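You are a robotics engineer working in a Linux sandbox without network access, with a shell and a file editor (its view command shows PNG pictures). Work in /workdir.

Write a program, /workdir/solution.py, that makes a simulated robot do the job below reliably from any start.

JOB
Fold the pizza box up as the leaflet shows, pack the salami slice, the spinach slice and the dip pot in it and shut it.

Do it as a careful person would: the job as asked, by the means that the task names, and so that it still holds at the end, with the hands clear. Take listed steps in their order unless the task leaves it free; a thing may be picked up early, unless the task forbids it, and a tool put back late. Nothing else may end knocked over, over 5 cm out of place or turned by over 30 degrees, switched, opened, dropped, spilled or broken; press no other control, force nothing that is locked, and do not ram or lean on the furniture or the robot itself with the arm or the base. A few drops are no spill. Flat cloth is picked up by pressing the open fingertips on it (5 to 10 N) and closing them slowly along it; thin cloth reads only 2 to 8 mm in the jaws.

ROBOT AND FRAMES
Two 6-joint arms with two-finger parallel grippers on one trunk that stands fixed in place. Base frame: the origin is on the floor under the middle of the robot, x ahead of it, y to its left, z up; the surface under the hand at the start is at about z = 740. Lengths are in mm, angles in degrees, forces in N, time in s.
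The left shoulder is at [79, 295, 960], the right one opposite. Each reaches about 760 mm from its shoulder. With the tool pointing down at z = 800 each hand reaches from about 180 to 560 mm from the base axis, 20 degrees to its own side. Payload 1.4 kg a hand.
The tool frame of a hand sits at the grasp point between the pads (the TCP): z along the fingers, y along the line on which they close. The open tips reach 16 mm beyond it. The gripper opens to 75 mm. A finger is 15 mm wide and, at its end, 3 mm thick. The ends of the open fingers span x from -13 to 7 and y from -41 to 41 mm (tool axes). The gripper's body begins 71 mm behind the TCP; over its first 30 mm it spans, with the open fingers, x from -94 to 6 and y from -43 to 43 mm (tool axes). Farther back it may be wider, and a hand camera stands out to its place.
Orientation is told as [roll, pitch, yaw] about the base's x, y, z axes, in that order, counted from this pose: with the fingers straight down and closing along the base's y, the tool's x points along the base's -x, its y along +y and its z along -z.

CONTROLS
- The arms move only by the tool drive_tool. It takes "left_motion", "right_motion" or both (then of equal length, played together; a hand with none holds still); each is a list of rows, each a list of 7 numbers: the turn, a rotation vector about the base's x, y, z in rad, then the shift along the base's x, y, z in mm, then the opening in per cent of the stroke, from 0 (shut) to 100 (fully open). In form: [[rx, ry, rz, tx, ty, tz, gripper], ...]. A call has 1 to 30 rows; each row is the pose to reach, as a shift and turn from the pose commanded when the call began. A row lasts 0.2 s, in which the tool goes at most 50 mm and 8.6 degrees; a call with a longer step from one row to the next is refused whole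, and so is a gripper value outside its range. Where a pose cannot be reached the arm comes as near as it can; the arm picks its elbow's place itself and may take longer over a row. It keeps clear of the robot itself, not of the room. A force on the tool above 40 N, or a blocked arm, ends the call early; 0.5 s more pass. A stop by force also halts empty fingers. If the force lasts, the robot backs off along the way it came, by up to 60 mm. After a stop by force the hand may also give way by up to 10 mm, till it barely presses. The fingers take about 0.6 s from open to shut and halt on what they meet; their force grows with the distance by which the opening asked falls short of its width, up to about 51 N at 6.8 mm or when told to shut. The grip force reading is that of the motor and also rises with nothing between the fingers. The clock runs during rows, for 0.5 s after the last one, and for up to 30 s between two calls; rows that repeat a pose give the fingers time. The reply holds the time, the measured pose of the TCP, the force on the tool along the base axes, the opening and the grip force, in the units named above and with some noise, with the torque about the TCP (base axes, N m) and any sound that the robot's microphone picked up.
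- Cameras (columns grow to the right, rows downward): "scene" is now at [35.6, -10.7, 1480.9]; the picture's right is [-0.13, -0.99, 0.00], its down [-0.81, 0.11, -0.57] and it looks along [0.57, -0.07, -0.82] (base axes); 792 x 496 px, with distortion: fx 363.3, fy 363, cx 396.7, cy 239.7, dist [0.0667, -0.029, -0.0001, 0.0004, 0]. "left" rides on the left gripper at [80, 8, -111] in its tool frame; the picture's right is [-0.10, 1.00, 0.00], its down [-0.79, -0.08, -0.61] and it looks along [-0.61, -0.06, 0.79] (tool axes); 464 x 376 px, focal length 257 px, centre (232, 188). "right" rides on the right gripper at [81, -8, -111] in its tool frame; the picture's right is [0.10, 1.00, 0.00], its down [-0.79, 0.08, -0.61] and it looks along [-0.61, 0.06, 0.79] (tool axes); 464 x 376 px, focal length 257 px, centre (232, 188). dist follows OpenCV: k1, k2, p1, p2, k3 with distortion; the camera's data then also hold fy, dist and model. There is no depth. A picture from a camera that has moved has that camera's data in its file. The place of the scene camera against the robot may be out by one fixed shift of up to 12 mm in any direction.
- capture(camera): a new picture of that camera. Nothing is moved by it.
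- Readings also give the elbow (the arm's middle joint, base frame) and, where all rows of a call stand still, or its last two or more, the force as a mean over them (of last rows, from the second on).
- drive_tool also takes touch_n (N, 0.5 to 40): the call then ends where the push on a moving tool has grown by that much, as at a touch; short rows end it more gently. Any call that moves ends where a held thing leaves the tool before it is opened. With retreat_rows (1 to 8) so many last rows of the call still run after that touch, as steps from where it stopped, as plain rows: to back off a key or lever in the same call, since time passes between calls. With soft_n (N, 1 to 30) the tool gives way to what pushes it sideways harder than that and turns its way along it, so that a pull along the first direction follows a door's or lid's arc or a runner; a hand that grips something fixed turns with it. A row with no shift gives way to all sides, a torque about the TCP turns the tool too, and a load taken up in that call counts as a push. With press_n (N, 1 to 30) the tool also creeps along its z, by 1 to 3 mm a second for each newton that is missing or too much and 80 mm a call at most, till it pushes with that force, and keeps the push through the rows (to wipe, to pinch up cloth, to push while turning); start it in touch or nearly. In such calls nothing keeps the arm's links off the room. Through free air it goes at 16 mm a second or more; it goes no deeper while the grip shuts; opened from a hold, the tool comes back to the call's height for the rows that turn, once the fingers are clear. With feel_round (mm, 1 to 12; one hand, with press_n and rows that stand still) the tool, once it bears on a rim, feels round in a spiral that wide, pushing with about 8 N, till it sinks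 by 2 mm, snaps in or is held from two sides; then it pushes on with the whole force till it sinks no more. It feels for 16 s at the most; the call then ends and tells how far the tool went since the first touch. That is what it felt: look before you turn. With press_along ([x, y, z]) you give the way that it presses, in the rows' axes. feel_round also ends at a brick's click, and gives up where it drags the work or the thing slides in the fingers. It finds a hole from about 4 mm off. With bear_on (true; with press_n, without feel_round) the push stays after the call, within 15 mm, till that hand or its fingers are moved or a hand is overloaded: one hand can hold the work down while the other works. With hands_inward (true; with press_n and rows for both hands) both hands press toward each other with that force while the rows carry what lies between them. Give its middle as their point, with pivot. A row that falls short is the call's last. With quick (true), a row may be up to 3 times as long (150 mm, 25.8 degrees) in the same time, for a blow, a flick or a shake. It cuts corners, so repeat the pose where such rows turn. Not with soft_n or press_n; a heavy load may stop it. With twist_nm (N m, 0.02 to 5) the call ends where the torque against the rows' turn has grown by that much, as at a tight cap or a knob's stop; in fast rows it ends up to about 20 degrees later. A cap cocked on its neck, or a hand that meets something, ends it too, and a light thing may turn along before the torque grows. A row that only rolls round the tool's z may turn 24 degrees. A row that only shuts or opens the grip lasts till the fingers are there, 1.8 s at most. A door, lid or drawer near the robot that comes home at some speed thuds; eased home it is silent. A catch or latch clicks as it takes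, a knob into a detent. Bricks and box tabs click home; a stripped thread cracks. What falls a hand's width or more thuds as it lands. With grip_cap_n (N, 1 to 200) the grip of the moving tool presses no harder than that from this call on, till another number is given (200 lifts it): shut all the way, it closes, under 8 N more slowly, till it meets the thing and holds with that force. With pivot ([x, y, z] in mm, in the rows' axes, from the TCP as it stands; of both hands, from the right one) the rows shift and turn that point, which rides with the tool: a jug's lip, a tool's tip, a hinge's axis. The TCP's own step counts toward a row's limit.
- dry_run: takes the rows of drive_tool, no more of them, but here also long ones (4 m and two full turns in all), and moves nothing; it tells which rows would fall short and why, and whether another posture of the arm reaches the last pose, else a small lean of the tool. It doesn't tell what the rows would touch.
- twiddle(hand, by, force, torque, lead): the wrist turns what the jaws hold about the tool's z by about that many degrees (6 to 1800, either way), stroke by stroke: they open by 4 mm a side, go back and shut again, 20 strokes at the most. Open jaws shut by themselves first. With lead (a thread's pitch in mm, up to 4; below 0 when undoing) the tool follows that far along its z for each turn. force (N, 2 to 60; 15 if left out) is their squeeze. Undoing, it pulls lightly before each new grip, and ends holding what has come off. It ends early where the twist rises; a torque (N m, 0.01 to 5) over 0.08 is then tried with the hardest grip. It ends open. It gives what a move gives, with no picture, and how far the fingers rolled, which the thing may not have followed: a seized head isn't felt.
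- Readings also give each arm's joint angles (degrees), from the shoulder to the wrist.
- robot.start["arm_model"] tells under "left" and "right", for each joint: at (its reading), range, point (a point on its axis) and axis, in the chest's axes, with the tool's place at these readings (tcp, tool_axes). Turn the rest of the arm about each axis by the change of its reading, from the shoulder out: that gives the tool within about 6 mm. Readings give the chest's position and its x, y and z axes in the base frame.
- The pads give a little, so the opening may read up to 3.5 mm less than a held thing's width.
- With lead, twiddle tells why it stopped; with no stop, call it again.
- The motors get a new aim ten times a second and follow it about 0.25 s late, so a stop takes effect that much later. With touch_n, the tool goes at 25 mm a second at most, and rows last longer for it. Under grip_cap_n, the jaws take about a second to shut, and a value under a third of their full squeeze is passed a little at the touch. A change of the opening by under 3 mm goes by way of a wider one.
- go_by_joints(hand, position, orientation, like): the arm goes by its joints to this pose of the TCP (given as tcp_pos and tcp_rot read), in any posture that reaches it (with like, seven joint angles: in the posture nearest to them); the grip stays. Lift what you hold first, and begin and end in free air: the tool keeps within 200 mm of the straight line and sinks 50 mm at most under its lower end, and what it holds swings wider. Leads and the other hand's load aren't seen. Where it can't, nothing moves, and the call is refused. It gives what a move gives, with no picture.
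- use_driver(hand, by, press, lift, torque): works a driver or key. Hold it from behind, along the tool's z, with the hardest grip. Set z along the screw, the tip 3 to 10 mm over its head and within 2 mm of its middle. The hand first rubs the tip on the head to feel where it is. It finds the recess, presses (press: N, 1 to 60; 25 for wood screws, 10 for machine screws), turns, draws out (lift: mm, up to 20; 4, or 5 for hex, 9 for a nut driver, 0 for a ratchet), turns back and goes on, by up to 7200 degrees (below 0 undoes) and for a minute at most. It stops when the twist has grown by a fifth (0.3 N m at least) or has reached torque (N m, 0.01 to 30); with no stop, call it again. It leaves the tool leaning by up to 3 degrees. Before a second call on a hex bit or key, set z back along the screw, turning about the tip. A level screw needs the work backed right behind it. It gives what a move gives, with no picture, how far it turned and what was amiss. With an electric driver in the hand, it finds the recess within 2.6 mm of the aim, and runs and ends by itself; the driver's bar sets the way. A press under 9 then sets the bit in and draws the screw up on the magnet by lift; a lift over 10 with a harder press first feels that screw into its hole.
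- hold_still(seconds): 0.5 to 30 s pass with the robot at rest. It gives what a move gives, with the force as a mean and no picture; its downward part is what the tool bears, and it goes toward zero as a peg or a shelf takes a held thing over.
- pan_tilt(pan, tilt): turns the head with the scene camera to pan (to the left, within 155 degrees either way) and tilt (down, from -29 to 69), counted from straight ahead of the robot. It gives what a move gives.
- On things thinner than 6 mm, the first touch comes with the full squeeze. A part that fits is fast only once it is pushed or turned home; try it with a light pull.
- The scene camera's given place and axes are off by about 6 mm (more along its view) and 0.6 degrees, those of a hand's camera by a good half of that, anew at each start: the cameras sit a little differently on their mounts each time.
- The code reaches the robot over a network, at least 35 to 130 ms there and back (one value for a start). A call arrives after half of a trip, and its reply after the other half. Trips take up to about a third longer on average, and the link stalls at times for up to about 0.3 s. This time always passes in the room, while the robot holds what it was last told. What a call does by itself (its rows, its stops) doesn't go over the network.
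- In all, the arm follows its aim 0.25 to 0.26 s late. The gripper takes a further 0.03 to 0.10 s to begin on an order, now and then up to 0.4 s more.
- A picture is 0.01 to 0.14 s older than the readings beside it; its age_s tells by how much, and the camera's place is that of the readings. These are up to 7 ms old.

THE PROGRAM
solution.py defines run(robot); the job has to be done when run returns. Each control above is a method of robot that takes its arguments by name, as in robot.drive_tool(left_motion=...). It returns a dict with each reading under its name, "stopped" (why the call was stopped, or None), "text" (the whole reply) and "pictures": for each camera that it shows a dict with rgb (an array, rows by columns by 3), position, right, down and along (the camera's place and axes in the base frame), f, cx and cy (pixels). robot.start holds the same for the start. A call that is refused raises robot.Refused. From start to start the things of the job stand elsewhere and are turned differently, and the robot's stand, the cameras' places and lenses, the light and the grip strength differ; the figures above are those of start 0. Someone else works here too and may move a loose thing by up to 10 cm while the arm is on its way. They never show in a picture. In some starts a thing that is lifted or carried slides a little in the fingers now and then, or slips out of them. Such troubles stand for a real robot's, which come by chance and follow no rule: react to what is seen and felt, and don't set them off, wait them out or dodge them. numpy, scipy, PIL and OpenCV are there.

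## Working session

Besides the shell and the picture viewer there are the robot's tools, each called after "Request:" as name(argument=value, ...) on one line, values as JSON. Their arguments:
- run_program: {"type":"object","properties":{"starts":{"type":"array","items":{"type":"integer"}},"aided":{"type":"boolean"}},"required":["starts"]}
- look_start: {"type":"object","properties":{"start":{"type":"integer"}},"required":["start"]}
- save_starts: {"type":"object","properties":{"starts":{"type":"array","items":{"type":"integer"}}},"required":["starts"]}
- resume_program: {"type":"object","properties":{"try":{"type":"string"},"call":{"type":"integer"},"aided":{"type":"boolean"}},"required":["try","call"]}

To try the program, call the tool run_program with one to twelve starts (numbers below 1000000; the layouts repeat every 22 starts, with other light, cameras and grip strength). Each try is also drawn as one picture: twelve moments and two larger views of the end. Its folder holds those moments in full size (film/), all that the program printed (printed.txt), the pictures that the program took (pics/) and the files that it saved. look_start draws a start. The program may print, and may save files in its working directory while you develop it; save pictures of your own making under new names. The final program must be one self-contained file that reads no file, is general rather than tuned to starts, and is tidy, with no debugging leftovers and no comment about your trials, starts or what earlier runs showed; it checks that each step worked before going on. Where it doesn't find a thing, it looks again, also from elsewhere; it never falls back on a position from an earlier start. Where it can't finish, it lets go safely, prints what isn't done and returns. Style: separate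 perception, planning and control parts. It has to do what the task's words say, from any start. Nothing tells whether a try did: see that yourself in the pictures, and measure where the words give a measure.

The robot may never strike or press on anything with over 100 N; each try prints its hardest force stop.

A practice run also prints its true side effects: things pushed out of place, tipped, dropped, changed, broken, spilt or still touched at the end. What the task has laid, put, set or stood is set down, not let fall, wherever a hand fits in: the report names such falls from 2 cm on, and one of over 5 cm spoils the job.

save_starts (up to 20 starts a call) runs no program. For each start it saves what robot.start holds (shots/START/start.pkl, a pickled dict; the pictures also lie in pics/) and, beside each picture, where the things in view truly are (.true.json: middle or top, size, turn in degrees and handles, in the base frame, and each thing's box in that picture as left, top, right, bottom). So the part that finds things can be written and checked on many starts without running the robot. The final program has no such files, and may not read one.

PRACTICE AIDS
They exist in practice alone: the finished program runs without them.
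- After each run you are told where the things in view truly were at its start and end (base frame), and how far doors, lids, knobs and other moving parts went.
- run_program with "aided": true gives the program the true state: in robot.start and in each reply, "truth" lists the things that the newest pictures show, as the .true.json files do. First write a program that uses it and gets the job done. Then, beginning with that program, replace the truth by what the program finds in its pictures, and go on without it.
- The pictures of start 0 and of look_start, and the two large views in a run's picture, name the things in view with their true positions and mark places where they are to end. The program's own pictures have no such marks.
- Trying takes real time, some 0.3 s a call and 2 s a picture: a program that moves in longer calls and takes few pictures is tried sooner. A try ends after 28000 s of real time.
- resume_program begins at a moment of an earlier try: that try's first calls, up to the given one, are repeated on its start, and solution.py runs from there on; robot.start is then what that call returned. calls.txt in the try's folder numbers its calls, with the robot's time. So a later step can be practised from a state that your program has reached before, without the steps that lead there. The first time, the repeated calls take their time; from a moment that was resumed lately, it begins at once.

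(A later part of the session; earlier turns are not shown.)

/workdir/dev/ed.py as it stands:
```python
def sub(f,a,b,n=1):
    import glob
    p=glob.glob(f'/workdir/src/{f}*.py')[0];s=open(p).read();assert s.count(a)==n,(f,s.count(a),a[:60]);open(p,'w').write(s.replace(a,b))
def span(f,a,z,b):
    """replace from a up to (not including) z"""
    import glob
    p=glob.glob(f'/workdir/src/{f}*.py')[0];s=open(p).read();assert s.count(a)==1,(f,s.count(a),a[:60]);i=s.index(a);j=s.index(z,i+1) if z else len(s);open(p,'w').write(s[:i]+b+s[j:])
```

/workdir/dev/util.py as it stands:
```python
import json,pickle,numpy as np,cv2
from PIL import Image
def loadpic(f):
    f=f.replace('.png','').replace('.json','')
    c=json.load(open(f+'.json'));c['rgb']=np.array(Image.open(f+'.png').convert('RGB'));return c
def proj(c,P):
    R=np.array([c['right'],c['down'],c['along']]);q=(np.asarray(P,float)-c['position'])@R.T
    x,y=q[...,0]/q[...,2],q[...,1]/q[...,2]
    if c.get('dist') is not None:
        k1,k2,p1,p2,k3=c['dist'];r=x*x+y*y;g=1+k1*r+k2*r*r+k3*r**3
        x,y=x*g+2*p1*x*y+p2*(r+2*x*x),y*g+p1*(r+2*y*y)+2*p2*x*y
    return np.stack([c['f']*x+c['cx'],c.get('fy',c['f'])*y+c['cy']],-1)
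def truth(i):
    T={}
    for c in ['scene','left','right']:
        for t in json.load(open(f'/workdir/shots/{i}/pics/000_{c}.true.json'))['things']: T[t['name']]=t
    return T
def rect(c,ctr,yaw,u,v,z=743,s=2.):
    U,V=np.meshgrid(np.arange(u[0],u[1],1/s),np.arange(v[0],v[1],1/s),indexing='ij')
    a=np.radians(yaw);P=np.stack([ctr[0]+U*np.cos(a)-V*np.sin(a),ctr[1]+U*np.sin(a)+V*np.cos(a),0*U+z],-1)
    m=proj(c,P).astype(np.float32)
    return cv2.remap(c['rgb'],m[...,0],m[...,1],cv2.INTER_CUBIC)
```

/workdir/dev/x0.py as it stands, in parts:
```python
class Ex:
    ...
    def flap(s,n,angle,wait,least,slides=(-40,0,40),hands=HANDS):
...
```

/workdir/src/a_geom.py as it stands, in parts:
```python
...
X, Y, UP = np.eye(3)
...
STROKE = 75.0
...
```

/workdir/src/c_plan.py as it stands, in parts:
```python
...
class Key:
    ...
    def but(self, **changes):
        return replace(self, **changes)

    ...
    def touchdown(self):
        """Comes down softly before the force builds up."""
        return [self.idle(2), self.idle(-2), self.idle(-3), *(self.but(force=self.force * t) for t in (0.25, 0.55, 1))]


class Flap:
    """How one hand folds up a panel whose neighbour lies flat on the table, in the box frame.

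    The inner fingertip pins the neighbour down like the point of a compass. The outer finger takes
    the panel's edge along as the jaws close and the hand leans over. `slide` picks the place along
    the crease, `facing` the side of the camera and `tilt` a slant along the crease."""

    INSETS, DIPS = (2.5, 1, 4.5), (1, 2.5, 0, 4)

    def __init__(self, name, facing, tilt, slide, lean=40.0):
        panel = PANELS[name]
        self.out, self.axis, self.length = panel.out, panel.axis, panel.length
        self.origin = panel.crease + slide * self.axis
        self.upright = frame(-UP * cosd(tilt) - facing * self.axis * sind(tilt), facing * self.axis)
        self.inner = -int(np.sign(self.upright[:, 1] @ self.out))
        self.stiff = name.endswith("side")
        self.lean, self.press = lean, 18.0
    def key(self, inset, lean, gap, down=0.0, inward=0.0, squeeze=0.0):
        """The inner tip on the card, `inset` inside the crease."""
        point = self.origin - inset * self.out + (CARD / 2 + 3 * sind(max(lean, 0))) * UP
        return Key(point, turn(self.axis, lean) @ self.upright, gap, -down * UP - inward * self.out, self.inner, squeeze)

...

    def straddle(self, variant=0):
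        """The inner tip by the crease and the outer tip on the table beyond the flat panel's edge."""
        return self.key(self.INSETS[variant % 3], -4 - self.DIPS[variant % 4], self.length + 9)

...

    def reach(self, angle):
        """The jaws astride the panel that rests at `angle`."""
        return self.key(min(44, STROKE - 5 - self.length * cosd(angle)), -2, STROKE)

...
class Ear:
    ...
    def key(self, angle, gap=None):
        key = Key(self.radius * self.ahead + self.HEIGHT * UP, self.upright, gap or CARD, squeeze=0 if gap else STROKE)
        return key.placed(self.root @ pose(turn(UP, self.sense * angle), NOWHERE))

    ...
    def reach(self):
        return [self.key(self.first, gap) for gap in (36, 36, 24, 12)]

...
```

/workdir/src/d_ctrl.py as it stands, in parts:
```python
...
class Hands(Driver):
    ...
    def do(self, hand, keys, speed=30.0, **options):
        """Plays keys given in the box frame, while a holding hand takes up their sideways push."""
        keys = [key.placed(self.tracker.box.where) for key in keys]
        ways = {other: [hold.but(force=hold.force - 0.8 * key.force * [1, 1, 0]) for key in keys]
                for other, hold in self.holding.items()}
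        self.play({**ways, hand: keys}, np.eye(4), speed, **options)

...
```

```bash
cd /workdir; cat src/e_job.py
```

```text
# =====================================================================================
# The job
# =====================================================================================

@dataclass
class Step:
    """A step of the job: how it is planned and done, the rest angles that it should leave,
    and the least that will do for the sum of the first `counted` of them."""
    title: str
    plan: object
    act: object
    leaves: dict
    least: float = 0.0
    attempts: int = 8
    counted: int = 1

    def progress(self, box):
        return sum(box.angles[name] for name in list(self.leaves)[:self.counted])


class Job:
    SURVEY = {"left": [(40, -5, 90, 83, 90, 0), (28, 14, 76, 82, 97, -90), (42, 14, 76, 82, 97, 85), (48, 28, 52, 80, 90, 0)],
              "right": [(55, 12, 75, 82, 90, 0), (48, 25, 48, 80, 90, 0), (42, 32, 53, 82, 85, -70), (20, 22, 64, 80, 90, 0)]}

    def __init__(self, robot):
        self.tracker, self.room = Tracker(), Room()
        self.hands = Hands(robot, self.tracker, self.room)
        self.packed, self.variant, self.lid_height = {}, 0, np.inf
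        self.roll = Step("roll the front wall", roll_task, self.roll_front, {"front wall": 89, "wall top": 80, "inner wall": 100}, 82)
        self.steps = [
            *(self.flap_step(f"{side} side", 152, 85, 79) for side in HANDS),
            self.flap_step("inner wall", 0, 18, 13),
            *(self.ear_step(f"{side} front ear", 144, 78) for side in HANDS),
            self.roll,
            *(self.ear_step(f"{side} back ear", 148, 82) for side in HANDS),
            self.flap_step("lid flap", 108, 58, 48),
            *(self.flap_step(f"{side} lid wing", 160, 88, 83) for side in HANDS),
            Step("raise the lid", lambda box: raise_task(self.room, box), self.raise_lid, {"back wall": 38, "lid": 34}, 27),
        ]

    @property
    def box(self):
        return self.tracker.box

    def flap_step(self, name, last, rest, least):
        return Step(f"fold the {name}", lambda box: flap_task(box, name),
                    lambda option: self.fold_flap(option, name, last), {name: rest}, least, 30)

    def ear_step(self, name, last, least):
        return Step(f"fold the {name}", lambda box: ear_task(box, name, last + 6 * (box.angles[name] > 70)),
                    self.fold_ear, {name: least + 5}, least)

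    def run(self):
        unfinished = "find the things on the table"
        try:
            self.survey()
            while self.steps:
                unfinished = self.steps[0].title
                self.fold(self.steps[0])
                self.steps.pop(0)
            unfinished = self.roll.title
            self.check_front()
            while len(self.packed) < len(FOODS):
                name = min(set(FOODS) - set(self.packed), key=lambda name: awkwardness(name, self.room.things[name][0]))
                unfinished = f"pack the {name}"
                self.persist(9, lambda: self.pack(name))
            unfinished = "shut the lid"
            self.persist(4, self.shut)
            print("The box is folded, packed and shut.")
        except Trouble as trouble:
            print(f"Not done: {unfinished}, and what comes after it ({trouble}).")
            self.hands.withdraw()
        with contextlib.suppress(Trouble):
            self.hands.park(*HANDS)

    def persist(self, attempts, attempt):
        """Repeats an attempt till it reports success, freeing the hands after each mishap."""
        reason = "it did not hold"
        for _ in range(attempts):
            try:
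                if attempt():
                    return
            except Impasse:
                raise
            except Trouble as trouble:
                reason = trouble
                self.hands.withdraw()
        raise Trouble(reason)

    # ----- looking round

    def survey(self):
        """Finds the box and what stands about it, and learns the errors of the arms from these views."""
        views = []
        for swing in (0, 12, -8):
            for hand in HANDS:
                self.hands.park(other_hand(hand))
                for q in self.SURVEY[hand]:
                    self.hands.travel(hand, np.add(q, [swing, 0, 0, 0, 0, 0]), STROKE)
                    views.append(self.hands.snap(hand))
                if hand not in self.tracker.mounts:
                    self.tracker.find_mount(views[-4:])
            if len(self.tracker.find(views[-8:])) >= 5:
                corner, leaflet, board = find_fixtures([self.tracker.prepare(view) for view in views], self.box)
                if leaflet is not None and board is not None:
                    break
        else:
            raise Trouble("the box, the leaflet or the board was not found")
        self.room.furnish(corner, leaflet, board)
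        self.tracker.leaflet = leaflet
        for name in FOODS:
            self.note_food(name, find_food(views, name, board, 200, self.support))
        for name in FOODS:
            self.locate(name)

    def support(self, where):
        """How high above the table a thing lies at a place."""
        for frame_, size in ((self.box.where, np.array([160, 170, CARD])), self.room.things["board"]):
            if (np.abs((invert(frame_) @ where)[:2, 3]) < size[:2] / 2 + 12).all():
                return size[2]
        return 0.0

    def note_food(self, name, where):
        if where is not None:
            self.room.things.pop(name, None)
            self.packed.pop(name, None)
            inside = invert(self.box.where) @ where
            if np.abs(inside[:2, 3]).max() < 80:
                self.packed[name] = inside
            else:
                self.room.things[name] = (where, FOODS[name])
        return where is not None

    def locate(self, name):
        """Looks for a food where it was last seen, then about the box and the board. Gives how far it has moved."""
        board = self.room.things["board"]
        last = self.box.where @ self.packed[name] if name in self.packed else self.room.things.get(name, board)[0]
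        for around in (last, self.box.where, board[0]):
            for views in self.hands.looks(around[:3, 3], 3):
                where = find_food(views, name, around, 200, self.support)
                if self.note_food(name, where):
                    return apart(where, last)[0]
        raise Trouble(f"the {name} was not found")

    def review_board(self):
        """Finds the board and the foods on it anew."""
        things = self.room.things
        *_, views = self.hands.looks(things["board"][0][:3, 3], 2)
        board = find_board(views, things["board"][0], (112, 112, 20))
        if board is not None:
            things["board"] = (board, BOARD)
        for name in FOODS.keys() & things.keys():
            self.note_food(name, find_food(views, name, things[name][0], 120, self.support))

    # ----- bringing the box within reach

    def arrange(self, task, later=()):
        """The best option for a task, after sliding the box to a better place if need be; None if there is none."""
        for _ in range(8 * bool(task.options)):
            option = choose(self.room, task, self.box.where)
            fits = self.room.space(task.cloud, task.needs, self.box.where) > 2
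            if fits and option.margin >= GOOD:
                return option
            margin, goal = find_station(self.room, self.box, task, [plan() for plan in later])
            if fits and option.margin > max(ENOUGH, margin - 2):
                return option
            if margin < ENOUGH:
                break
            self.slide_box(goal)
        return None

    def slide_box(self, goal):
        hands, start = self.hands, self.box.where
        hand, key, path = plan_slide(self.room, self.box, goal)
        if len(path) < 2:
            raise Trouble("the box cannot be moved")
        hands.park(other_hand(hand))
        loose = key.but(squeeze=0)
        hands.approach(hand, loose.idle(70), loose.idle(0 if key.squeeze else 8))
        hands.do(hand, [key.but(gap=12, squeeze=0), key, key, key] if key.squeeze else key.touchdown())
        keys = [key.placed(invert(start) @ place) for place in path]
        drag = -0.5 * key.force[2] * unit(keys[-1].point - key.point + 1e-6 * X)
        end = keys[-1].but(squeeze=0)
        hands.do(hand, [*(each.but(force=each.force + drag) for each in keys + keys[-1:] * 3), end, end.idle(), end.idle(4), end.idle(70)], 15)
        self.tracker.expect(replace(self.box, where=path[-1]))
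        hands.measure()

    # ----- folding

    def fold(self, step):
        """Does a step, and does it again till its creases are seen to rest where they should."""
        def later_task(count):
            box = self.box
            for each in self.steps[:count]:
                box = box.folded(each.leaves)
            return lambda: self.steps[count].plan(box)

        def attempt():
            if self.hands.doubted:
                self.hands.measure(*step.leaves)
            task, before = step.plan(self.box).varied(self.variant), step.progress(self.box)
            option = self.arrange(task, [later_task(count) for count in range(1, min(3, len(self.steps)))])
            if not option:
                raise Impasse("there is no place for the box at which the hands can do it")
            try:
                self.hands.park(option.hand if option.holds else other_hand(option.hand))
                step.act(option)
                self.tracker.expect(self.box.folded(step.leaves))
            except Trouble as trouble:
                print(f"Trying to {step.title}: {trouble}.")
                self.hands.withdraw()
            self.hands.measure(*step.leaves)
            self.variant += step.progress(self.box) < before + 4
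            return step.progress(self.box) >= step.least

        self.variant = 0
        self.persist(step.attempts, attempt)
        if step is self.roll:
            self.tracker.lock(Roll.LATCHED)

    def check_front(self):
        """Rolls the front wall once more if it has worked loose."""
        self.tracker.lock({})
        self.persist(2, lambda: self.hands.measure(*self.roll.leaves) or True)
        if self.roll.progress(self.box) < self.roll.least - 4:
            self.fold(self.roll)
        self.tracker.lock(Roll.LATCHED)

    def fold_flap(self, option, name, last):
        """Crimps a panel that lies low; strokes one that stands high enough over, as it springs back by a good third."""
        hands, hand, flap, rest = self.hands, option.hand, option.move, self.box.angles[name]
        low = rest < 27
        hands.approach(hand, flap.hover(), (flap.straddle(self.variant) if low else flap.reach(rest)).idle(8))
        for keys, grip in flap.crimp(self.variant) if low else flap.stroke(rest, last + 7 * (rest > 72)):
            hands.do(hand, keys, grip_cap_n=grip)
        if keys[-1].gap < 30:
            hands.wait(2 + 6 * (rest > 72))
        hands.do(hand, flap.release(keys))

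    def fold_ear(self, option):
        hands, hand, ear = self.hands, option.hand, option.move
        hands.hold(other_hand(hand), option.holds[0])
        hands.approach(hand, ear.hover(), ear.reach()[0].idle(26))
        hands.do(hand, ear.reach(), 15)
        hands.grip(hand, 0)
        if hands.gap(hand) < 1:
            raise Trouble("the ear is not in the jaws")
        hands.do(hand, ear.fold(ear.first, ear.last))
        hands.wait(8)
        hands.do(hand, ear.leave(), 15)
        hands.park(hand)
        hands.let_go()

    def roll_front(self, option):
        """Rolls the double wall; the other hand first holds the box, then presses the tabs into their slots."""
        hands, hand, roll = self.hands, option.hand, option.move
        helper, (hold, press) = other_hand(hand), option.holds
        hands.hold(helper, hold)
        hands.approach(hand, *roll.come)
        hands.heard = ""
        hands.do(hand, roll.up, 12)
        hands.do(hand, roll.over, 12)
        for _ in range(6):
            with contextlib.suppress(Trouble):
                hands.do(hand, roll.seat(hands.gap(hand), hands.tip(hand)[2, 3] - TABLE), 12)
            if hands.gap(hand) < 13 and hands.tip(hand)[2, 3] < TABLE + 22:
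                break
        before = hands.tip(hand)[:3, 3]
        hands.let_go()
        shifted = shift((hands.tip(hand)[:3, 3] - before) * [1, 1, 0]) @ self.box.where
        self.tracker.expect(Box(shifted, self.box.angles).folded(Roll.PINCHED))
        hands.approach(helper, press.idle(50), press.idle(8), unsure=4)
        for force in (0, 4, 8, 14, 18, 22, 25, 28):
            if hands.heard.count("click") < 2:
                hands.do(helper, [press.but(force=-force * UP)], 8)
                hands.wait(0.5 + force / 10)
        hands.do(helper, [press.idle(), press.idle(40)], 15)
        hands.park(helper)
        hands.do(hand, roll.leave, 12)

    def raise_lid(self, option):
        hands, hand, move = self.hands, option.hand, option.move
        hands.hold(other_hand(hand), option.holds[0])
        hands.approach(hand, *move.come)
        for keys in (move.lift, move.push, move.leave):
            hands.do(hand, keys, 15)
        hands.let_go()

    def shut(self):
        """True once the lid has been felt to lie level with the walls, and is seen to stay down."""
        self.lid_height = np.inf
        self.fold(Step("shut the lid", shut_task, self.shut_lid, {"back wall": 87, "lid": 93}, Shut.TUCKED, 5, 2))
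        return self.lid_height < 58

    def shut_lid(self, option):
        hands, hand, move = self.hands, option.hand, option.move
        if not option.holds:
            hands.hold(hand, move)
            hands.wait(25)
            self.lid_height = hands.tip(hand)[2, 3] - TABLE
            hands.let_go()
            return
        helper, tuck = other_hand(hand), option.holds[0]
        hands.approach(helper, *tuck.come)
        hands.do(helper, [tuck.stop], 10)
        hands.holding = {helper: tuck.stop.placed(self.box.where)}
        hands.go(hand, move.hover)
        hands.do(hand, move.push, 15)
        hands.holding = {hand: move.push[-1].placed(self.box.where)}
        hands.do(helper, [tuck.stop.moved(-30 * Y), tuck.come[0]], 15)
        self.tracker.expect(Box(self.box.where @ shift(-8 * Y), self.box.angles).folded(Shut.UPRIGHT))
        hands.measure("lid", "lid flap")
        hover, near, *bend = tuck.bend(self.box.angles["lid"], self.box.angles["lid flap"])
        hands.go(helper, hover)
        hands.do(helper, [near], 15)
        hands.settle(helper, near, self.box.where, 2.5)
        hands.do(helper, bend, 12)
        hands.holding = {helper: tuck.horn.placed(self.box.where)}
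        hands.do(hand, move.cross, 15)
        hands.holding = {hand: move.press.placed(self.box.where)}
        hands.do(helper, tuck.leave, 6)
        hands.wait(25)
        hands.let_go()

    # ----- packing

    def pack(self, name):
        """Puts a food into the box; true once it is seen to lie there."""
        hands = self.hands
        if hands.doubted:
            hands.measure()
        if self.locate(name) > 18:
            self.review_board()
        if name in self.packed:
            return True
        option = self.arrange(pack_task(self.room, self.box, name, self.packed), [lambda: shut_task(self.box)])
        if not option:
            self.relay(name)
            return False
        self.put_in(option.hand, option.move, name, self.pick(option.hand, option.move, name))
        self.note_food(name, self.box.where @ option.move.slot)
        hands.measure()
        self.locate(name)
        return name in self.packed

    def relay(self, name):
        """Lays a food that no hand can pack from where it lies in a handier place on the board."""
        option = self.arrange(relay_task(self.room, self.box, name))
        if not option:
            raise Trouble(f"the {name} cannot be reached")
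        hand, move, board = option.hand, option.move, self.room.things["board"][0]
        source = self.pick(hand, move, name)
        self.hands.play({hand: move.way(hand, source, board)}, np.eye(4), 15)
        self.check_grip(hand, move)
        self.set_down(hand, move.down, board)
        self.note_food(name, board @ move.slot)

    def pick(self, hand, move, name):
        """Grips a food after a close look, which tells best where it lies between the jaws, and gives that place."""
        hands, where, across = self.hands, self.room.things[name][0], move.grasp.axes[:, 1] * [1, 1, 0]
        hands.park(other_hand(hand))
        hands.travel(hand, ARMS[hand].joints(where @ move.wide.idle(60).tip()), STROKE)
        seen = find_food([self.tracker.prepare(hands.snap(hand))], name, where, 24, self.support)
        if seen is None or apart(seen, where)[0] > 22 or abs(sind(yaw_of(seen) - yaw_of(where))) > 0.2:
            raise Trouble(f"the {name} is not where it was")
        offset = invert(where) @ seen
        where = where @ pose(turn(UP, (yaw_of(offset) + 90) % 180 - 90), across * (across @ offset[:3, 3]))
        hands.play({hand: [move.wide.idle(28)]}, where)
        hands.settle(hand, move.wide.idle(28), where, 2)
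        hands.play({hand: [move.wide] * 2}, where, 8)
        hands.grip(hand, 0, grip_cap_n=14)
        self.check_grip(hand, move)
        return where

    def check_grip(self, hand, move):
        if abs(self.hands.gap(hand) - move.grasp.gap) > 12:
            raise Trouble("the food is not in the jaws")

    def slippage(self, hand, move, name):
        """How far the gripped food is seen to lie along the pads from where it should, in its own frame."""
        meant, along = self.hands.tip(hand) @ invert(move.grasp.tip()), unit(np.cross(move.grasp.axes[:, 1], UP))
        seen = find_food([self.tracker.prepare(self.hands.snap(hand))], name, meant, 24, lambda _: meant[2, 3] - TABLE)
        return NOWHERE if seen is None else along * np.clip(along @ carry(invert(meant), seen[:3, 3]), -25, 25)

    def put_in(self, hand, move, name, source):
        """Sets the gripped food down in the box, or back where it lay if the box has gone."""
        hands, way = self.hands, move.way(hand, source, self.box.where)
        try:
            hands.play({hand: way}, np.eye(4), 15)
            self.check_grip(hand, move)
            hands.make_sure(hand, load=move.load)
            down = move.down.moved(-move.slot[:3, :3] @ self.slippage(hand, move, name))
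            hands.do(hand, [down.idle(move.lift), down.idle(62)], 15)
            hands.settle(hand, down.idle(62), self.box.where)
        except Trouble:
            self.check_grip(hand, move)
            reached = np.argmin([apart(key.tip(), hands.tip(hand))[0] for key in way])
            hands.play({hand: way[reached::-1]}, np.eye(4), 15)
            self.set_down(hand, move.grasp, source)
            raise
        self.set_down(hand, down, self.box.where)

    def set_down(self, hand, key, where):
        loose = key.but(gap=key.gap + 8, squeeze=0)
        self.hands.play({hand: [key.idle(8), key.idle(2), *[key.idle(-1)] * 2]}, where, 10)
        self.hands.play({hand: [*[loose] * 4, loose.idle(80)]}, where, 12)


def run(robot):
    Job(robot).run()
```

```bash
cd /workdir; cat src/d_ctrl.py
```

```text
# =====================================================================================
# Control
# =====================================================================================

FULL_GRIP = 200


class Trouble(Exception):
    """A move or a step did not go as planned."""


class Impasse(Trouble):
    """Another attempt would be of no use."""


class Driver:
    """Turns keys into the robot's rows and keeps track of what each arm was last told."""

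    DOWNWARD = np.diag([-1.0, 1, -1])

    def __init__(self, robot):
        self.robot, self.reply, self.heard = robot, robot.start, ""
        self.told = {hand: self.reading(hand) for hand in HANDS}
        self.opening = {hand: min(self.gap(hand), STROKE) for hand in HANDS}
        self.trim, self.adrift = {hand: np.zeros(6) for hand in HANDS}, set()

    def reading(self, hand):
        axes = Rotation.from_euler("xyz", self.reply[hand + "_tcp_rot"], degrees=True).as_matrix()
        return pose(axes @ self.DOWNWARD, self.reply[hand + "_tcp_pos"])

    def read_joints(self, hand):
        return IDEAL_ARMS[hand].joints(self.reading(hand) @ TIP)

    def aim(self, hand):
        return IDEAL_ARMS[hand].joints(self.told[hand] @ TIP)

    def joints(self, hand):
        return ARMS[hand].from_motors(self.read_joints(hand))

    def tip(self, hand):
        return ARMS[hand].forward(self.joints(hand))

    def gap(self, hand):
        return self.reply[hand + "_finger_gap"]

    def play(self, ways, where, speed=30.0, **options):
        """Moves hands through their keys, given in the frame `where`, by at most `speed` mm a row."""
        aims = {}
        for hand, keys in ways.items():
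            arm, keys = ARMS[hand], [key.placed(where) for key in keys]
            aims[hand] = [(arm.aim(arm.joints(key.tip()), key.force, key.point), key.gap - key.squeeze)
                          for key in keys]
        self.follow(aims, speed, **options)

    def settle(self, hand, key, where, within=1.0):
        """In free air, trims the aims until the hand, which friction holds back, stands at the key."""
        arm, goal = ARMS[hand], where @ key.tip()
        for _ in range(4):
            if max(apart(self.tip(hand), goal) / [within, 0.5 * within]) < 1:
                break
            self.trim[hand] = np.clip(self.trim[hand] + arm.joints(goal) - self.joints(hand), -1.5, 1.5)
            self.play({hand: [key]}, where)

    def follow(self, aims, speed=45.0, **options):
        """Moves hands together through their pairs of joint aims and openings."""
        moments = [{hand: (IDEAL_ARMS[hand].forward(q + self.trim[hand]) @ invert(TIP), max(opening, 0))
                    for hand, (q, opening) in zip(aims, moment)} for moment in zip(*aims.values())]
        while moments:
            rows = self.rows(moments, speed)
            moments = rows[self.send(rows[:30], options):]

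    def rows(self, moments, speed):
        rows, before = [], {hand: (self.told[hand], self.opening[hand]) for hand in HANDS}
        for after in moments:
            count = 1 + max(int(max(apart(before[hand][0], after[hand][0]) / [speed, 8])) for hand in after)
            for t in np.arange(1, count + 1) / count:
                rows.append({hand: (between(before[hand][0], after[hand][0], t),
                                    (1 - t) * before[hand][1] + t * after[hand][1]) for hand in after})
            before = after
        return rows

    def send(self, rows, options):
        """Gives the number of rows done. Card that gives way in the jaws ends a call early, which is no harm."""
        motions = {}
        for hand in rows[0]:
            start = self.told[hand]
            motions[hand + "_motion"] = [
                [*np.radians(to_vector(goal[:3, :3] @ start[:3, :3].T)).tolist(), *(goal - start)[:3, 3].tolist(),
                 float(np.clip(100 * opening / STROKE, 0, 100))] for goal, opening in (row[hand] for row in rows)]
        try:
            self.hear(self.robot.drive_tool(**motions, **options))
        except self.robot.Refused as refusal:
            raise Trouble(f"a move was refused: {refusal}")
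        row = re.search(r"row (\d+)", self.reply["stopped"] or "")
        done = min(max(int(row[1]), 1), len(rows)) if row else len(rows)
        for hand, (goal, opening) in rows[done - 1].items():
            self.told[hand], self.opening[hand] = goal, opening
        self.check()
        return done

    def hear(self, reply):
        self.reply = reply
        self.heard += reply["text"]

    def check(self):
        """After a stop, or a row that fell short, the robot counts from about where its hands really are."""
        stopped, short = self.reply["stopped"] or "", [hand for hand in HANDS if f"{hand} hand out of reach" in self.reply["text"]]
        for hand in HANDS if stopped else short:
            self.told[hand] = self.reading(hand)
            self.adrift.add(hand)
        if short or stopped and "left the tool" not in stopped:
            raise Trouble(f"a move ended early: {stopped or 'out of reach'}")

    def anchor(self, hand):
        """In free air, tells the robot the very pose from which a hand's next rows count."""
        turned = Rotation.from_matrix(self.told[hand][:3, :3] @ self.DOWNWARD).as_euler("xyz", degrees=True)
        with contextlib.suppress(self.robot.Refused):
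            self.hear(self.robot.go_by_joints(hand=hand, position=self.told[hand][:3, 3].tolist(), orientation=turned.tolist(),
                                              like=list(self.reply[hand + "_joint angles"])))
            self.adrift.discard(hand)

    def grip(self, hand, opening, **options):
        self.send([{hand: (self.told[hand], opening)}], options)

    def wait(self, seconds):
        self.hear(self.robot.hold_still(seconds=seconds))
        self.check()

    def snap(self, hand):
        picture = self.robot.capture(camera=hand)["pictures"][hand]
        return View(picture, hand, {each: self.read_joints(each) for each in HANDS}, {each: self.gap(each) for each in HANDS})


class Hands(Driver):
    """Moves about the box: free travel, holding it with one hand while the other works, and looking at it."""

    def __init__(self, robot, tracker, room):
        super().__init__(robot)
        self.tracker, self.room, self.holding, self.unknown = tracker, room, {}, ()
        self.doubted = self.confirmed = False

    def obstacles(self, hand):
        """The other arm and the box, whose creases may have sprung back if they have not been seen since."""
        other, box = other_hand(hand), self.tracker.box
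        shapes = [box.sprung(self.unknown, share) for share in np.linspace(0.4, 1, 7)]
        arm = bulk(ARMS[other], self.joints(other), self.aim(other), self.gap(other))
        return np.vstack([obstacles_of(arm, ARMS[other].radii), obstacles_of(carry(box.where, standing(*shapes)), 4)])

    def travel(self, hand, goal, gap):
        arm, self.trim[hand] = ARMS[hand], np.zeros(6)
        way = self.room.route(arm, self.joints(hand), np.asarray(goal, float), gap, self.obstacles(hand))
        self.follow({hand: [(arm.aim(q), gap) for q in [*way, way[-1], way[-1]]]}, grip_cap_n=FULL_GRIP)
        if hand in self.adrift:
            self.anchor(hand)

    def park(self, *hands):
        for hand in hands:
            if np.abs(self.joints(hand) - PARKED).max() > 8:
                self.travel(hand, PARKED, self.opening[hand])

    def go(self, hand, key):
        self.travel(hand, ARMS[hand].joints(self.tracker.box.where @ key.tip()), key.gap)

    def do(self, hand, keys, speed=30.0, **options):
        """Plays keys given in the box frame, while a holding hand takes up their sideways push."""
        keys = [key.placed(self.tracker.box.where) for key in keys]
        ways = {other: [hold.but(force=hold.force - 0.8 * key.force * [1, 1, 0]) for key in keys]
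                for other, hold in self.holding.items()}
        self.play({**ways, hand: keys}, np.eye(4), speed, **options)

    def make_sure(self, hand, unsure=1.5, load=None):
        """Makes sure by a close look, past the points of a load, that the box is still there."""
        view = self.tracker.prepare(self.snap(hand))
        if load is not None:
            view.hide(carry(self.tip(hand), 1.15 * load))
        if not self.tracker.refine(view, unsure) and not self.confirmed:
            self.doubted = True
            raise Trouble("the box is not where it was")

    def approach(self, hand, hover, near=None, unsure=1.5):
        """Goes over the work, looks, and comes to rest near it."""
        self.go(hand, hover)
        self.make_sure(hand, unsure)
        if near:
            self.do(hand, [near], 20)
            self.settle(hand, near, self.tracker.box.where)

    def hold(self, hand, key):
        self.approach(hand, key.idle(70))
        self.do(hand, [key.idle(10), *key.touchdown()], 15)
        self.holding = {hand: key.placed(self.tracker.box.where)}

    def let_go(self):
        holding, self.holding = self.holding, {}
        for hand, key in holding.items():
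            self.play({hand: [key.idle(), key.idle(8), key.idle(70)]}, np.eye(4), 20)

    def withdraw(self):
        """Frees the hands, a holding one last: each eases off, opens and backs out along its fingers."""
        for hand in sorted(HANDS, key=lambda hand: hand in self.holding):
            self.holding.pop(hand, None)
            self.trim[hand] = np.zeros(6)
            for height in (140, 40):
                tip, gap = invert(self.tracker.box.where) @ self.tip(hand), STROKE * (self.gap(hand) > 1)
                keys = [Key(carry(tip, -back * UP), tip[:3, :3], gap) for back in (2, 4, 6, 8, 10, 12, 30, 50, 70, 90)]
                q, aim, gaps = postures(ARMS[hand], keys, self.tracker.box.where)
                keys = keys[:np.cumprod((ARMS[hand].slack(aim) > 1) & (self.room.margin(ARMS[hand], q, aim, gaps) > -4)).sum()]
                if tip[2, 3] < height and keys:
                    with contextlib.suppress(Trouble):
                        self.do(hand, keys, grip_cap_n=FULL_GRIP)

    def looks(self, target, count):
        """Yields a growing list of views of a point, each from another side."""
        views, free = [], [hand for hand in HANDS if hand not in self.holding]
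        for _ in range(count):
            hand, q = viewpoint(self.room, target, views, {each: self.joints(each) for each in free},
                                {each: self.obstacles(each) for each in free})
            self.park(*set(free) - {hand})
            self.travel(hand, q, STROKE)
            views.append(self.tracker.prepare(self.snap(hand)))
            yield views

    def measure(self, *creases):
        """Finds where the box now lies and how far these creases are folded."""
        box, self.unknown = self.tracker.box, creases
        target = carry(box.where, box.cloud(creases or ["floor"]).mean(0) * [0.7, 0.8, 0.7])
        if not any(len(views) > 1 and self.tracker.follow(views[-3:], creases) for views in self.looks(target, 6)):
            raise Trouble("the box cannot be made out")
        self.unknown = ()
        self.confirmed, self.doubted = self.doubted and max(apart(box.where, self.tracker.box.where)) < 5, False
```

```bash
cd /workdir/dev; ./ov 91; cat ed.py; cat lf; cat lib.py
```

```text
45 ls:5 rs:5 iw:4 lfe:1 rfe:8@257 P10
48 ls:7@24 rs:4 iw:2 lfe:1 rfe:2 fw:5@322 lbe:2 rbe:2 lf:7@545 llw:7@663 rlw:24@825 l:1@1230 P10
49 ls:5 rs:6@105 iw:13@197 lfe:1 rfe:2 fw:1@495 P1
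51 ls:5 rs:5 iw:9@191 lfe:1 rfe:2 fw:1@414 lbe:1 rbe:1 lf:6@517 llw:7@631 rlw:8@759 l:1@892 pack0:4@925 pack1:1@982 pack2:1@1033 pack3:5@1059 P4
52 ls:5 rs:5 iw:10@182 lfe:1 rfe:2 fw:1@468 lbe:2 rbe:1 lf:4 llw:13@655 rlw:30@876 P12
53 ls:5 rs:7@94 iw:4 lfe:1 rfe:2 fw:1@320 lbe:2 rbe:8@427 lf:7@543 llw:6@672 rlw:5 l:1@850 pack0:2@882 pack1:1@911 pack2:9@938 P18
54 ls:7@24 rs:7@144 iw:3 lfe:1 rfe:2 fw:2@382 lbe:1 rbe:2 lf:5 llw:7@637 rlw:12@742 l:2@937 pack0:2@1034 pack1:1@1090 pack2:1@1116 pack3:4@1155 P5
56 ls:5 rs:7@104 iw:13@199 lfe:1 rfe:2 fw:1@542 lbe:2 rbe:2 lf:4 llw:6@752 rlw:10@843 l:2@993 pack0:2@1064 pack1:1@1112 pack2:2@1147 pack3:5@1195 P16
66 ls:5 rs:5 iw:10@169 lfe:1 rfe:2 fw:1@416 lbe:1 rbe:2 lf:6@550 llw:5 rlw:22@744 l:2@1125 pack0:2@1191 pack1:9@1222 P16
68 ls:5 rs:5 iw:4 lfe:1 rfe:2 fw:1@348 lbe:2 rbe:1 lf:4 llw:8@542 rlw:6@679 l:1@770 pack0:2@801 pack1:1@847 pack2:1@871 pack3:4@901 P5
72 ls:5 rs:5 iw:2 lfe:1 rfe:2 fw:1@315 lbe:2 rbe:2 lf:4 llw:14@548 rlw:10@770 l:2@924 pack0:2@988 pack1:1@1032 pack2:1@1059 pack3:4@1098 P3
79 ls:6@26 rs:5 iw:2 lfe:1 rfe:2 fw:2@349 lbe:2 rbe:1 lf:4 llw:6@595 rlw:6@685 l:1@780 pack0:3@814 pack1:1@865 pack2:2@907 pack3:4@966 P4
def sub(f,a,b,n=1):
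    import glob
    p=glob.glob(f'/workdir/src/{f}*.py')[0];s=open(p).read();assert s.count(a)==n,(f,s.count(a),a[:60]);open(p,'w').write(s.replace(a,b))
def span(f,a,z,b):
    """replace from a up to (not including) z"""
    import glob
    p=glob.glob(f'/workdir/src/{f}*.py')[0];s=open(p).read();assert s.count(a)==1,(f,s.count(a),a[:60]);i=s.index(a);j=s.index(z,i+1) if z else len(s);open(p,'w').write(s[:i]+b+s[j:])
#!/bin/bash
# lf RUN START [FROM [TO]] : log lines, plain moves dropped unless ALL=1
f=$(printf "/workdir/runs/%03d_start%s/log.txt" $((10#$1)) $2)
awk -v a=${3:-0} -v b=${4:-99999} '{if($1~/^[0-9]+$/)n=$1; else if($1=="==")n=$2; if(n>=a&&n<=b)print}' $f | if [ -n "$ALL" ]; then cat; else grep -v "^[0-9]*\( [lr] g[-0-9/]* F[-0-9,]* @[-0-9,]*\)*$"; fi | sed 's/(the readings are from after the stop); the commanded pose is now the measured one//' | cut -c1-${W:-170}
import sys,glob,pickle,time;sys.path.insert(0,'/workdir/dev')
from util import loadpic,truth,Image
for f in sorted(glob.glob('/workdir/src/*.py')): exec(compile(open(f).read(),f,'exec'))
np.set_printoptions(suppress=True,linewidth=200,precision=2)
def campose(c): return pose(np.array([c['right'],c['down'],c['along']]).T,c['position'])
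def rundir(n,s=None): return glob.glob(f'/workdir/runs/{n:03d}_start{"*" if s is None else s}')[0]
def shots(R,off=0):
    """(hand, picture, log entry, driver) for each hand picture of a run"""
    L=pickle.load(open(R+'/log.pkl','rb'));out=[];k=0
    for f in sorted(glob.glob(R+'/pics/*_left.png')+glob.glob(R+'/pics/*_right.png')):
        h=f[:-4].split('_')[-1];c=loadpic(f);c['file']=f
        for j in range(k,len(L)):
            d=Driver.__new__(Driver);d.reply=L[j]['o']
            if np.linalg.norm(carry(invert(d.reading(h)),c['position'])-[80.5,8*ARMS[h].side,-111])<1.5: out.append((h,c,L[min(j+1,len(L)-1)],d));k=j;break
    return out
def overlay(view,box,span=3,zoom=1):
    im=np.clip(view.rgb*185*(.55+.45*view.free[...,None]),0,255).astype(np.uint8);im=cv2.resize(im,None,fx=zoom,fy=zoom,interpolation=cv2.INTER_CUBIC)
    o=Outline(view,box,1.6);s,f,e,n=o.match(view,box,span);p=view.project(o.points(box),box.where);good=f&(abs(((p-e)*n).sum(1))<1.6)
    for q,g in zip(p[s],good[s]): cv2.circle(im,tuple(((q+.5)*zoom*4-2).astype(int).tolist()),4,(0,200,0) if g else (255,0,0),-1,shift=2)
    return im
def sheet(ims,cols,scale=1):
    ims=[cv2.resize(i,None,fx=scale,fy=scale,interpolation=cv2.INTER_AREA) for i in ims];ims+=[ims[0]*0]*(-len(ims)%cols)
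    Image.fromarray(np.vstack([np.hstack(ims[k:k+cols]) for k in range(0,len(ims),cols)])).save('/tmp/a.png')
def truebox(T):
    b=T['pizza box'];return Box(on_table(*b['centre'][:2],b['yaw'])).folded({n:T[n]['now'] for n in PANELS if n in T})
def load(R):
    out=[]
    for h,c,e,d in shots(R):
        v=View(c,h,{g:d.read_joints(g) for g in HANDS},{g:d.gap(g) for g in HANDS});v.T=e['T'];v.file=c['file'];out.append(v)
    return out
def xyw(W): return np.r_[W[:2,3],yaw_of(W)].round(1) if W is not None else None
def surveyed(i):
    V=load(rundir(50,i));t=Tracker()
    for h in HANDS: t.find_mount([v for v in V if v.hand==h])
    ok=t.find(V);return t,V,ok
def restore(R,n):
    S=pickle.load(open(f'{R}/state_{n}.pkl','rb'));t=Tracker();t.__dict__.update(S['tracker']);t.calibrate_arms();room=Room();room.__dict__.update(S['room']);return t,room,S
def records(R,kind):
    C=pickle.load(open(R+'/rec.pkl','rb'));F=sorted(glob.glob(R+'/pics/*_left.png')+glob.glob(R+'/pics/*_right.png'),key=lambda f:int(f.split('/')[-1].split('_')[0]));F=F[len(F)-len(C['views']):]
    for k,n,d,idx,a in C['calls']:
        if k==kind:
            t=Tracker();t.__dict__.update(d);t.calibrate_arms()
            def views(idx=idx):
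                V=[]
                for i in idx:
                    p,h,m,g,T=C['views'][i];v=View(dict(p,rgb=np.array(Image.open(F[i]).convert('RGB'))),h,m,g);v.T=T;V.append(t.prepare(v))
                return V
            yield n,t,views,a
def allviews(R,n=999):
    C=pickle.load(open(R+'/rec.pkl','rb'));F=sorted(glob.glob(R+'/pics/*_left.png')+glob.glob(R+'/pics/*_right.png'),key=lambda f:int(f.split('/')[-1].split('_')[0]));F=F[len(F)-len(C['views']):];V=[]
    for f,(p,h,m,g,T) in list(zip(F,C['views']))[:n]:
        v=View(dict(p,rgb=np.array(Image.open(f).convert('RGB'))),h,m,g);v.T=T;V.append(v)
    return V
```

```bash
cd /workdir; sed -n 1,353p src/a_geom.py | sed -n 95,260p
```

```text
def carry(where, points):
    """Points given in a frame, in the axes in which that frame is given."""
    place = where[..., :3, 3]
    return np.asarray(points, float) @ np.swapaxes(where[..., :3, :3], -1, -2) + (
        place if where.ndim == 2 else place[..., None, :])


def grid(*ranges):
    return np.stack(np.meshgrid(*ranges, indexing="ij"), -1).reshape(-1, len(ranges)).astype(float)


def apart(first, second):
    """The distance and the angle between two poses."""
    return np.linalg.norm([(second - first)[:3, 3], to_vector(second[:3, :3] @ first[:3, :3].T)], axis=1)


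def between(first, second, share):
    spin = to_vector(second[:3, :3] @ first[:3, :3].T)
    return pose(from_vector(share * spin) @ first[:3, :3], (first + share * (second - first))[:3, 3])


invert = np.linalg.inv
STROKE = 75.0
TIP = shift([0, 0, 16.0])


def other_hand(hand):
    return HANDS[hand == "left"]


def hand_balls(side):
    """Balls that cover a hand: x, y, z from between the fingertips, radius, share of the gap in y."""
    finger = [(0, 1, -8, 6), (-9, 3, -26, 9), (-4, 6, -50, 11), (-30, 6, -50, 13),
              (-6, 11, -74, 14), (-40, 11, -72, 14), (-78, 11, -76, 15)]
    balls = [(x, s * y, z, r, s / 2) for x, y, z, r in finger for s in (-1, 1)]
    balls += [(x, y, -96, 14, 0) for x in (-84, -44, -5) for y in (-29, 0, 29)]
    balls += [(-44, 0, z, 32, 0) for z in (-128, -160, -192)]
    balls += [(88, 8 * side, -133, 20, 0), (25, 3 * side, -137, 9, 0), (52, 5 * side, -137, 9, 0)]
    return np.array(balls, float)


class Arm:
    """One arm's kinematics. Poses are those of the point between the fingertips."""

    LOW = np.array([-148, -88, 28, -88, 2, -118.0])
    HIGH = np.array([173, 118, 175, 88, 178, 118.0])
    STIFFNESS, LEAD = np.radians([80, 80, 80, 10, 10, 10.0]) * 1000, 105.0
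    UPPER, FORE, BEND, WRIST = 264.0, 252.24, 13.76, 74.1
    HAND = np.array([43.9, 0, 182.3])
    WEIGHT_AT = np.array([[-44, 0, -130.0]])
    ERROR_SPREADS = np.array([0.45, 0.4, 0.5, 2.7, 1.6, 1.6, 2, 1.5, 1.5, 0.25, 0.2, 0.25, 0.3, 0.3, 0.3])
    STAND_SHIFTS = np.array([[5.1, 1, 4.6, 4, -0.9, -0.3], [1.4, 1.4, -0.2, 0, -2, 0.7], [-1.7, -1.6, -0.2, -0.4, 0.5, 0.1]])

    def __init__(self, name):
        self.name = name
        self.side = 1.0 if name == "left" else -1.0
        self.base = np.array([60, 300 * self.side, 960.0])
        self.offsets, self.flex, self.stand = np.zeros(6), np.zeros(6), shift(self.base)
        self.shape = hand_balls(self.side)
        self.radii = np.r_[self.shape[:, 3], 33, 33, 30, [37] * 9, 50, [38] * 4]

    def calibrate(self, errors):
        """Takes in how the real arm differs from what its motors tell: six joint offsets, a shift
        and a tilt of its stand (the shift goes with the offsets), and the wrist's sag."""
        self.offsets = errors[:6]
        moved = self.STAND_SHIFTS @ self.offsets * [1, self.side, 1] + errors[6:9] - 2.4 * UP
        self.stand = pose(turn(Y, errors[9] - 1.07), self.base + moved)
        self.flex = np.array([0, 0.13, 0.12, 0.65 + errors[10], 1.1 + errors[11], 0]) / 100

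    def chain(self, q):
        """The tip's pose, and a point on each joint's axis and that axis, at joint angles q."""
        q, s = np.asarray(q, float), self.side
        swing = self.stand[:3, :3] @ turn(UP, -s * q[..., 0])
        upper, fore, wrist = (swing @ turn(Y, q[..., 1:k].sum(-1)) for k in (2, 3, 4))
        hand = wrist @ turn(X, -s * (q[..., 4] - 90)) @ turn(UP, -s * q[..., 5])
        shoulder = self.stand[:3, 3] + 20 * swing[..., 0]
        elbow = shoulder + self.UPPER * upper[..., 2]
        pitch = elbow + fore @ np.array([-60, 0, 245.0])
        yaw = pitch + self.WRIST * wrist[..., 2]
        points = np.stack([self.stand[:3, 3] + 0 * shoulder, shoulder, elbow, pitch, yaw, yaw], -2)
        axes = np.stack([-s * swing[..., 2], *[swing[..., 1]] * 3, -s * wrist[..., 0], -s * hand[..., 2]], -2)
        return pose(hand, yaw + hand @ self.HAND), points, axes

    def forward(self, q):
        return self.chain(q)[0]

    def joints(self, tip):
        """Joint angles for a tip pose; beyond reach the elbow comes out below its range."""
        tip = invert(self.stand) @ tip
        s, axes = self.side, tip[..., :3, :3]
        centre = tip[..., :3, 3] - axes @ self.HAND
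        swing = atand(centre[..., 1], centre[..., 0])
        axes = turn(UP, -swing) @ axes
        pitch = atand(axes[..., 0, 2], axes[..., 2, 2]) % 360
        lean = np.degrees(np.arcsin(np.clip(axes[..., 1, 2], -1, 1)))
        axes = turn(X, lean) @ turn(Y, -pitch) @ axes
        roll = atand(axes[..., 1, 0], axes[..., 0, 0])
        out = np.hypot(centre[..., 0], centre[..., 1]) - 20 - self.WRIST * sind(pitch)
        rise = centre[..., 2] - self.WRIST * cosd(pitch)
        stretch = (out ** 2 + rise ** 2 - self.UPPER ** 2 - self.FORE ** 2) / (2 * self.UPPER * self.FORE)
        bend = np.degrees(np.arccos(np.clip(stretch, -1, 1)))
        lift = atand(out, rise) - atand(self.FORE * sind(bend), self.UPPER + self.FORE * cosd(bend))
        elbow = bend + self.BEND - 40 * np.maximum(stretch - 1, 0)
        return np.stack([-s * swing, lift, elbow, pitch - lift - elbow, 90 + s * lean, -s * roll], -1)

    def slack(self, q):
        """Degrees left to the nearest end of a joint's range."""
        return np.minimum(q - self.LOW, self.HIGH - q).min(-1)

    def aim(self, q, force=NOWHERE, point=NOWHERE):
        """The angles to ask of the motors so that the soft joints stand at q and exert a force at a point.
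        The force is cut back where the aim would lead the hand so far that the robot takes itself for blocked."""
        tip, points, axes = self.chain(q)
        sag = -self.flex * np.cross(axes, carry(tip, self.WEIGHT_AT) - points)[..., 2]
        levers = np.cross(axes, point[..., None, :] - points)
        give = (levers * force[..., None, :]).sum(-1) / self.STIFFNESS
        lead = np.linalg.norm((np.radians(give)[..., None] * levers).sum(-2), axis=-1, keepdims=True)
        return q - self.offsets - sag + give * self.LEAD / np.maximum(lead, self.LEAD)

    def from_motors(self, angles):
        q = angles + self.offsets
        return q + angles - self.aim(q)

    def balls(self, q, gap):
        """Middles of the balls (of size self.radii) that cover the hand and the arm."""
        tip, points, axes = self.chain(q)
        local = self.shape[:, :3] + np.asarray(gap, float)[..., None, None] * self.shape[:, 4:] * Y
        hand = local @ np.swapaxes(tip[..., :3, :3], -1, -2) + tip[..., None, :3, 3]
        shoulder, elbow, pitch, yaw = (points[..., k, :] for k in (1, 2, 3, 4))
        rest = [yaw + self.side * d * axes[..., 4, :] for d in (45, 75, 0)]
        rest += [pitch + d * axes[..., 3, :] for d in (-12, 12)]
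        rest += [pitch + t * (elbow - pitch) for t in np.linspace(0.13, 1, 8)]
        rest += [elbow + t * (shoulder - elbow) for t in (0.14, 0.28, 0.41, 0.53)]
        return np.concatenate([hand, np.stack(rest, -2)], -2)


ARMS = {name: Arm(name) for name in HANDS}
IDEAL_ARMS = {name: Arm(name) for name in HANDS}
BEAM = np.array([[-65, -430, 798], [160, 430, 893.0]])
CARD = 3.0
BOARD = np.array([140, 250, 10.0])
FOODS = {"salami slice": np.array([50, 112, 20.0]), "spinach slice": np.array([50, 112, 20.0]),
         "dip pot": np.array([51, 51, 24.0])}
LEAFLET_FACE = turn(X, -20) @ UP


class Panel:
    """A convex panel of the flat blank: its crease's middle, the way out from it, and its outline."""

    def __init__(self, parent, crease, out, outline):
        self.parent = parent
        self.crease, self.out = np.array([*crease, CARD / 2]), np.array([*out, 0.0])
        self.axis = np.cross(self.out, UP)
        self.corners = np.array([(x, y, CARD / 2) for x, y in outline])
        self.length = ((self.corners - self.crease) @ self.out).max()
        edges = np.roll(self.corners, -1, 0) - self.corners
        self.middles = self.corners + edges / 2
        self.normals = np.vstack([unit(np.cross(edges, UP)), UP, -UP])
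        self.levels = np.r_[(self.normals[:-2] * self.corners).sum(1), CARD, 0]
        self.cut = np.zeros(len(self.levels), bool)
        counts = (np.linalg.norm(edges, axis=1) / 4).astype(int)
        edge = np.repeat(np.arange(len(edges)), counts)
        shares = np.concatenate([(np.arange(count) + 0.5) / count for count in counts])
        self.rim, self.rim_way = self.corners[edge] + shares[:, None] * edges[edge], unit(edges[edge])
        inner = self.corners.mean(0) + grid(*[np.arange(-60, 61, 30)] * 2, [0])
        self.spots = np.vstack([self.rim[::3], inner[self.outside(inner) < 0]])
```

```bash
cd /workdir/dev; cat > /tmp/e.py <<'EOF'
from ed import *
sub('c','''    INSETS, DIPS = (2.5, 1, 4.5), (1, 2.5, 0, 4)
''','''    SHIFTS, DIPS = (0, -1.5, 2), (1, 2.5, 0, 4)
''')
span('c','    def straddle(self, variant=0):','    def reach(self, angle):','''    def dip(self, variant):
        return self.DIPS[variant % 4] * (1 if self.stiff else 0.45)

    def straddle(self, variant=0):
        """The inner tip by the crease and the outer tip on the table beyond the flat panel's edge."""
        inset, spare = (2.5, 9) if self.stiff else (5.5, 11)
        return self.key(inset + self.SHIFTS[variant % 3], -4 - self.dip(variant), self.length + spare)

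    def crimp(self, variant):
        """Stages, each with its grip force, that squeeze the flat panel's edge and lift it by friction,
        a narrow one briskly before it creeps off. The variants cover the errors left in the hand's place and lean."""
        def keys(*leans):
            return [self.key(1, lean, self.length, 17, np.interp(lean, [-3, -1, 15, 30], [0, 3, 3, 0]), STROKE)
                    for lean in leans]

        dip = self.dip(variant)
        stages = [(self.straddle(variant).but(force=-17 * UP).touchdown(), 8), (keys(*[-3 - dip] * 5), 8)]
        if self.stiff:
            rise = keys(7, 9, 11, 13, 16, *np.arange(20, self.lean + 1, 4))
            return stages + [(keys(-1 - dip), 17), (keys(1 - dip), 18), (keys(3 - dip, 5 - dip / 2), 21), (rise, 23)]
        return stages + [(keys(-1 - dip), 13), (keys(*np.linspace(4, self.lean, 7)), 16)]

''')
sub('e','hands.do(hand, keys, grip_cap_n=grip)','hands.do(hand, keys, 45 if low and not flap.stiff else 30, grip_cap_n=grip)')
EOF
./py /tmp/e.py; ./lf 45 45 2>/dev/null | head -1; ./lf 91 45 250 300
```

```text
251 l g0/37 F-1,1,12 @-49,46,4 r g32/0 F9,-1,0 @-61,-93,77 lfe=85
M 257 l237/238~2 l199/227~4 l237/238~0 l199/227~4 err 0,2,0.2 lfe 86(85)
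== 257 fold the right front ear clock 622
A left 5.9 cost 10.2 0s
R 260 r173/192~2 err 1,2,0.1
261 r g0/39 F4,0,12 @-49,-40,1 pb=385,235,53
R 263 l112/114~2 err 0,0,0.8
270 l g2/51 F-1,2,-1 @97,-121,32 rfe=-3
271 l g2/51 F3,-4,1 @67,-100,37 r g0/39 F0,1,11 @-49,-42,0 rs=84 rfe=74
273 l g32/0 F-1,1,0 @76,-114,81 r g0/39 F0,-1,11 @-49,-42,0 rfe=42
275 r g0/39 F-3,-1,-1 @-46,-43,75 pb=385,234,53
M 280 l148/151~0 l125/128~7 l145/148~0 l128/128~7 err 0,2,0.9 rfe 42(42)
== 280 fold the right front ear clock 692
A left 13.8 cost 0.3 0s
282 r g0/39 F-3,0,0 @-58,28,77 right hand out of reach, approached as far as the arm can: row 28 (row 28: the arm would meet the other arm; short by 20.0 mm and 3.0 degre
PRINT Trying to fold the right front ear: a move ended early: out of reach.
283 r g0/39 F3,1,0 @-60,25,81 right hand out of reach, approached as far as the arm can: row 7 (row 7: the arm would meet the other arm; short by 18.0 mm and 0.0 degrees)
M 290 l132/132~0 r204/212~4 l130/130~0 r202/211~4 err 0,2,1.2 rfe 43(42)
== 290 fold the right front ear clock 732
A left 13.6 cost 0.3 0s
291 r g0/32 F-2,-1,-1 @-44,28,80 right hand out of reach, approached as far as the arm can: row 6 (row 6: the arm would meet the other arm; short by 19.0 mm and 3.0 degre
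PRINT Trying to fold the right front ear: a move ended early: out of reach.
292 r g0/33 F1,0,0 @-44,28,81 right hand out of reach, approached as far as the arm can: row 3 (row 3: the arm would meet the other arm; short by 5.0 mm and 0.0 degrees)
M 299 l130/130~0 r200/207~1 l130/130~0 r200/207~1 err 1,3,1.2 rfe 43(42)
== 299 fold the right front ear clock 763
A left 13.7 cost 2.0 0s
300 r g0/36 F-1,-1,0 @-41,24,84 right hand out of reach, approached as far as the arm can: row 6 (row 6: the arm would meet the other arm; short by 24.0 mm and 4.0 degree
PRINT Trying to fold the right front ear: a move ended early: out of reach.
```

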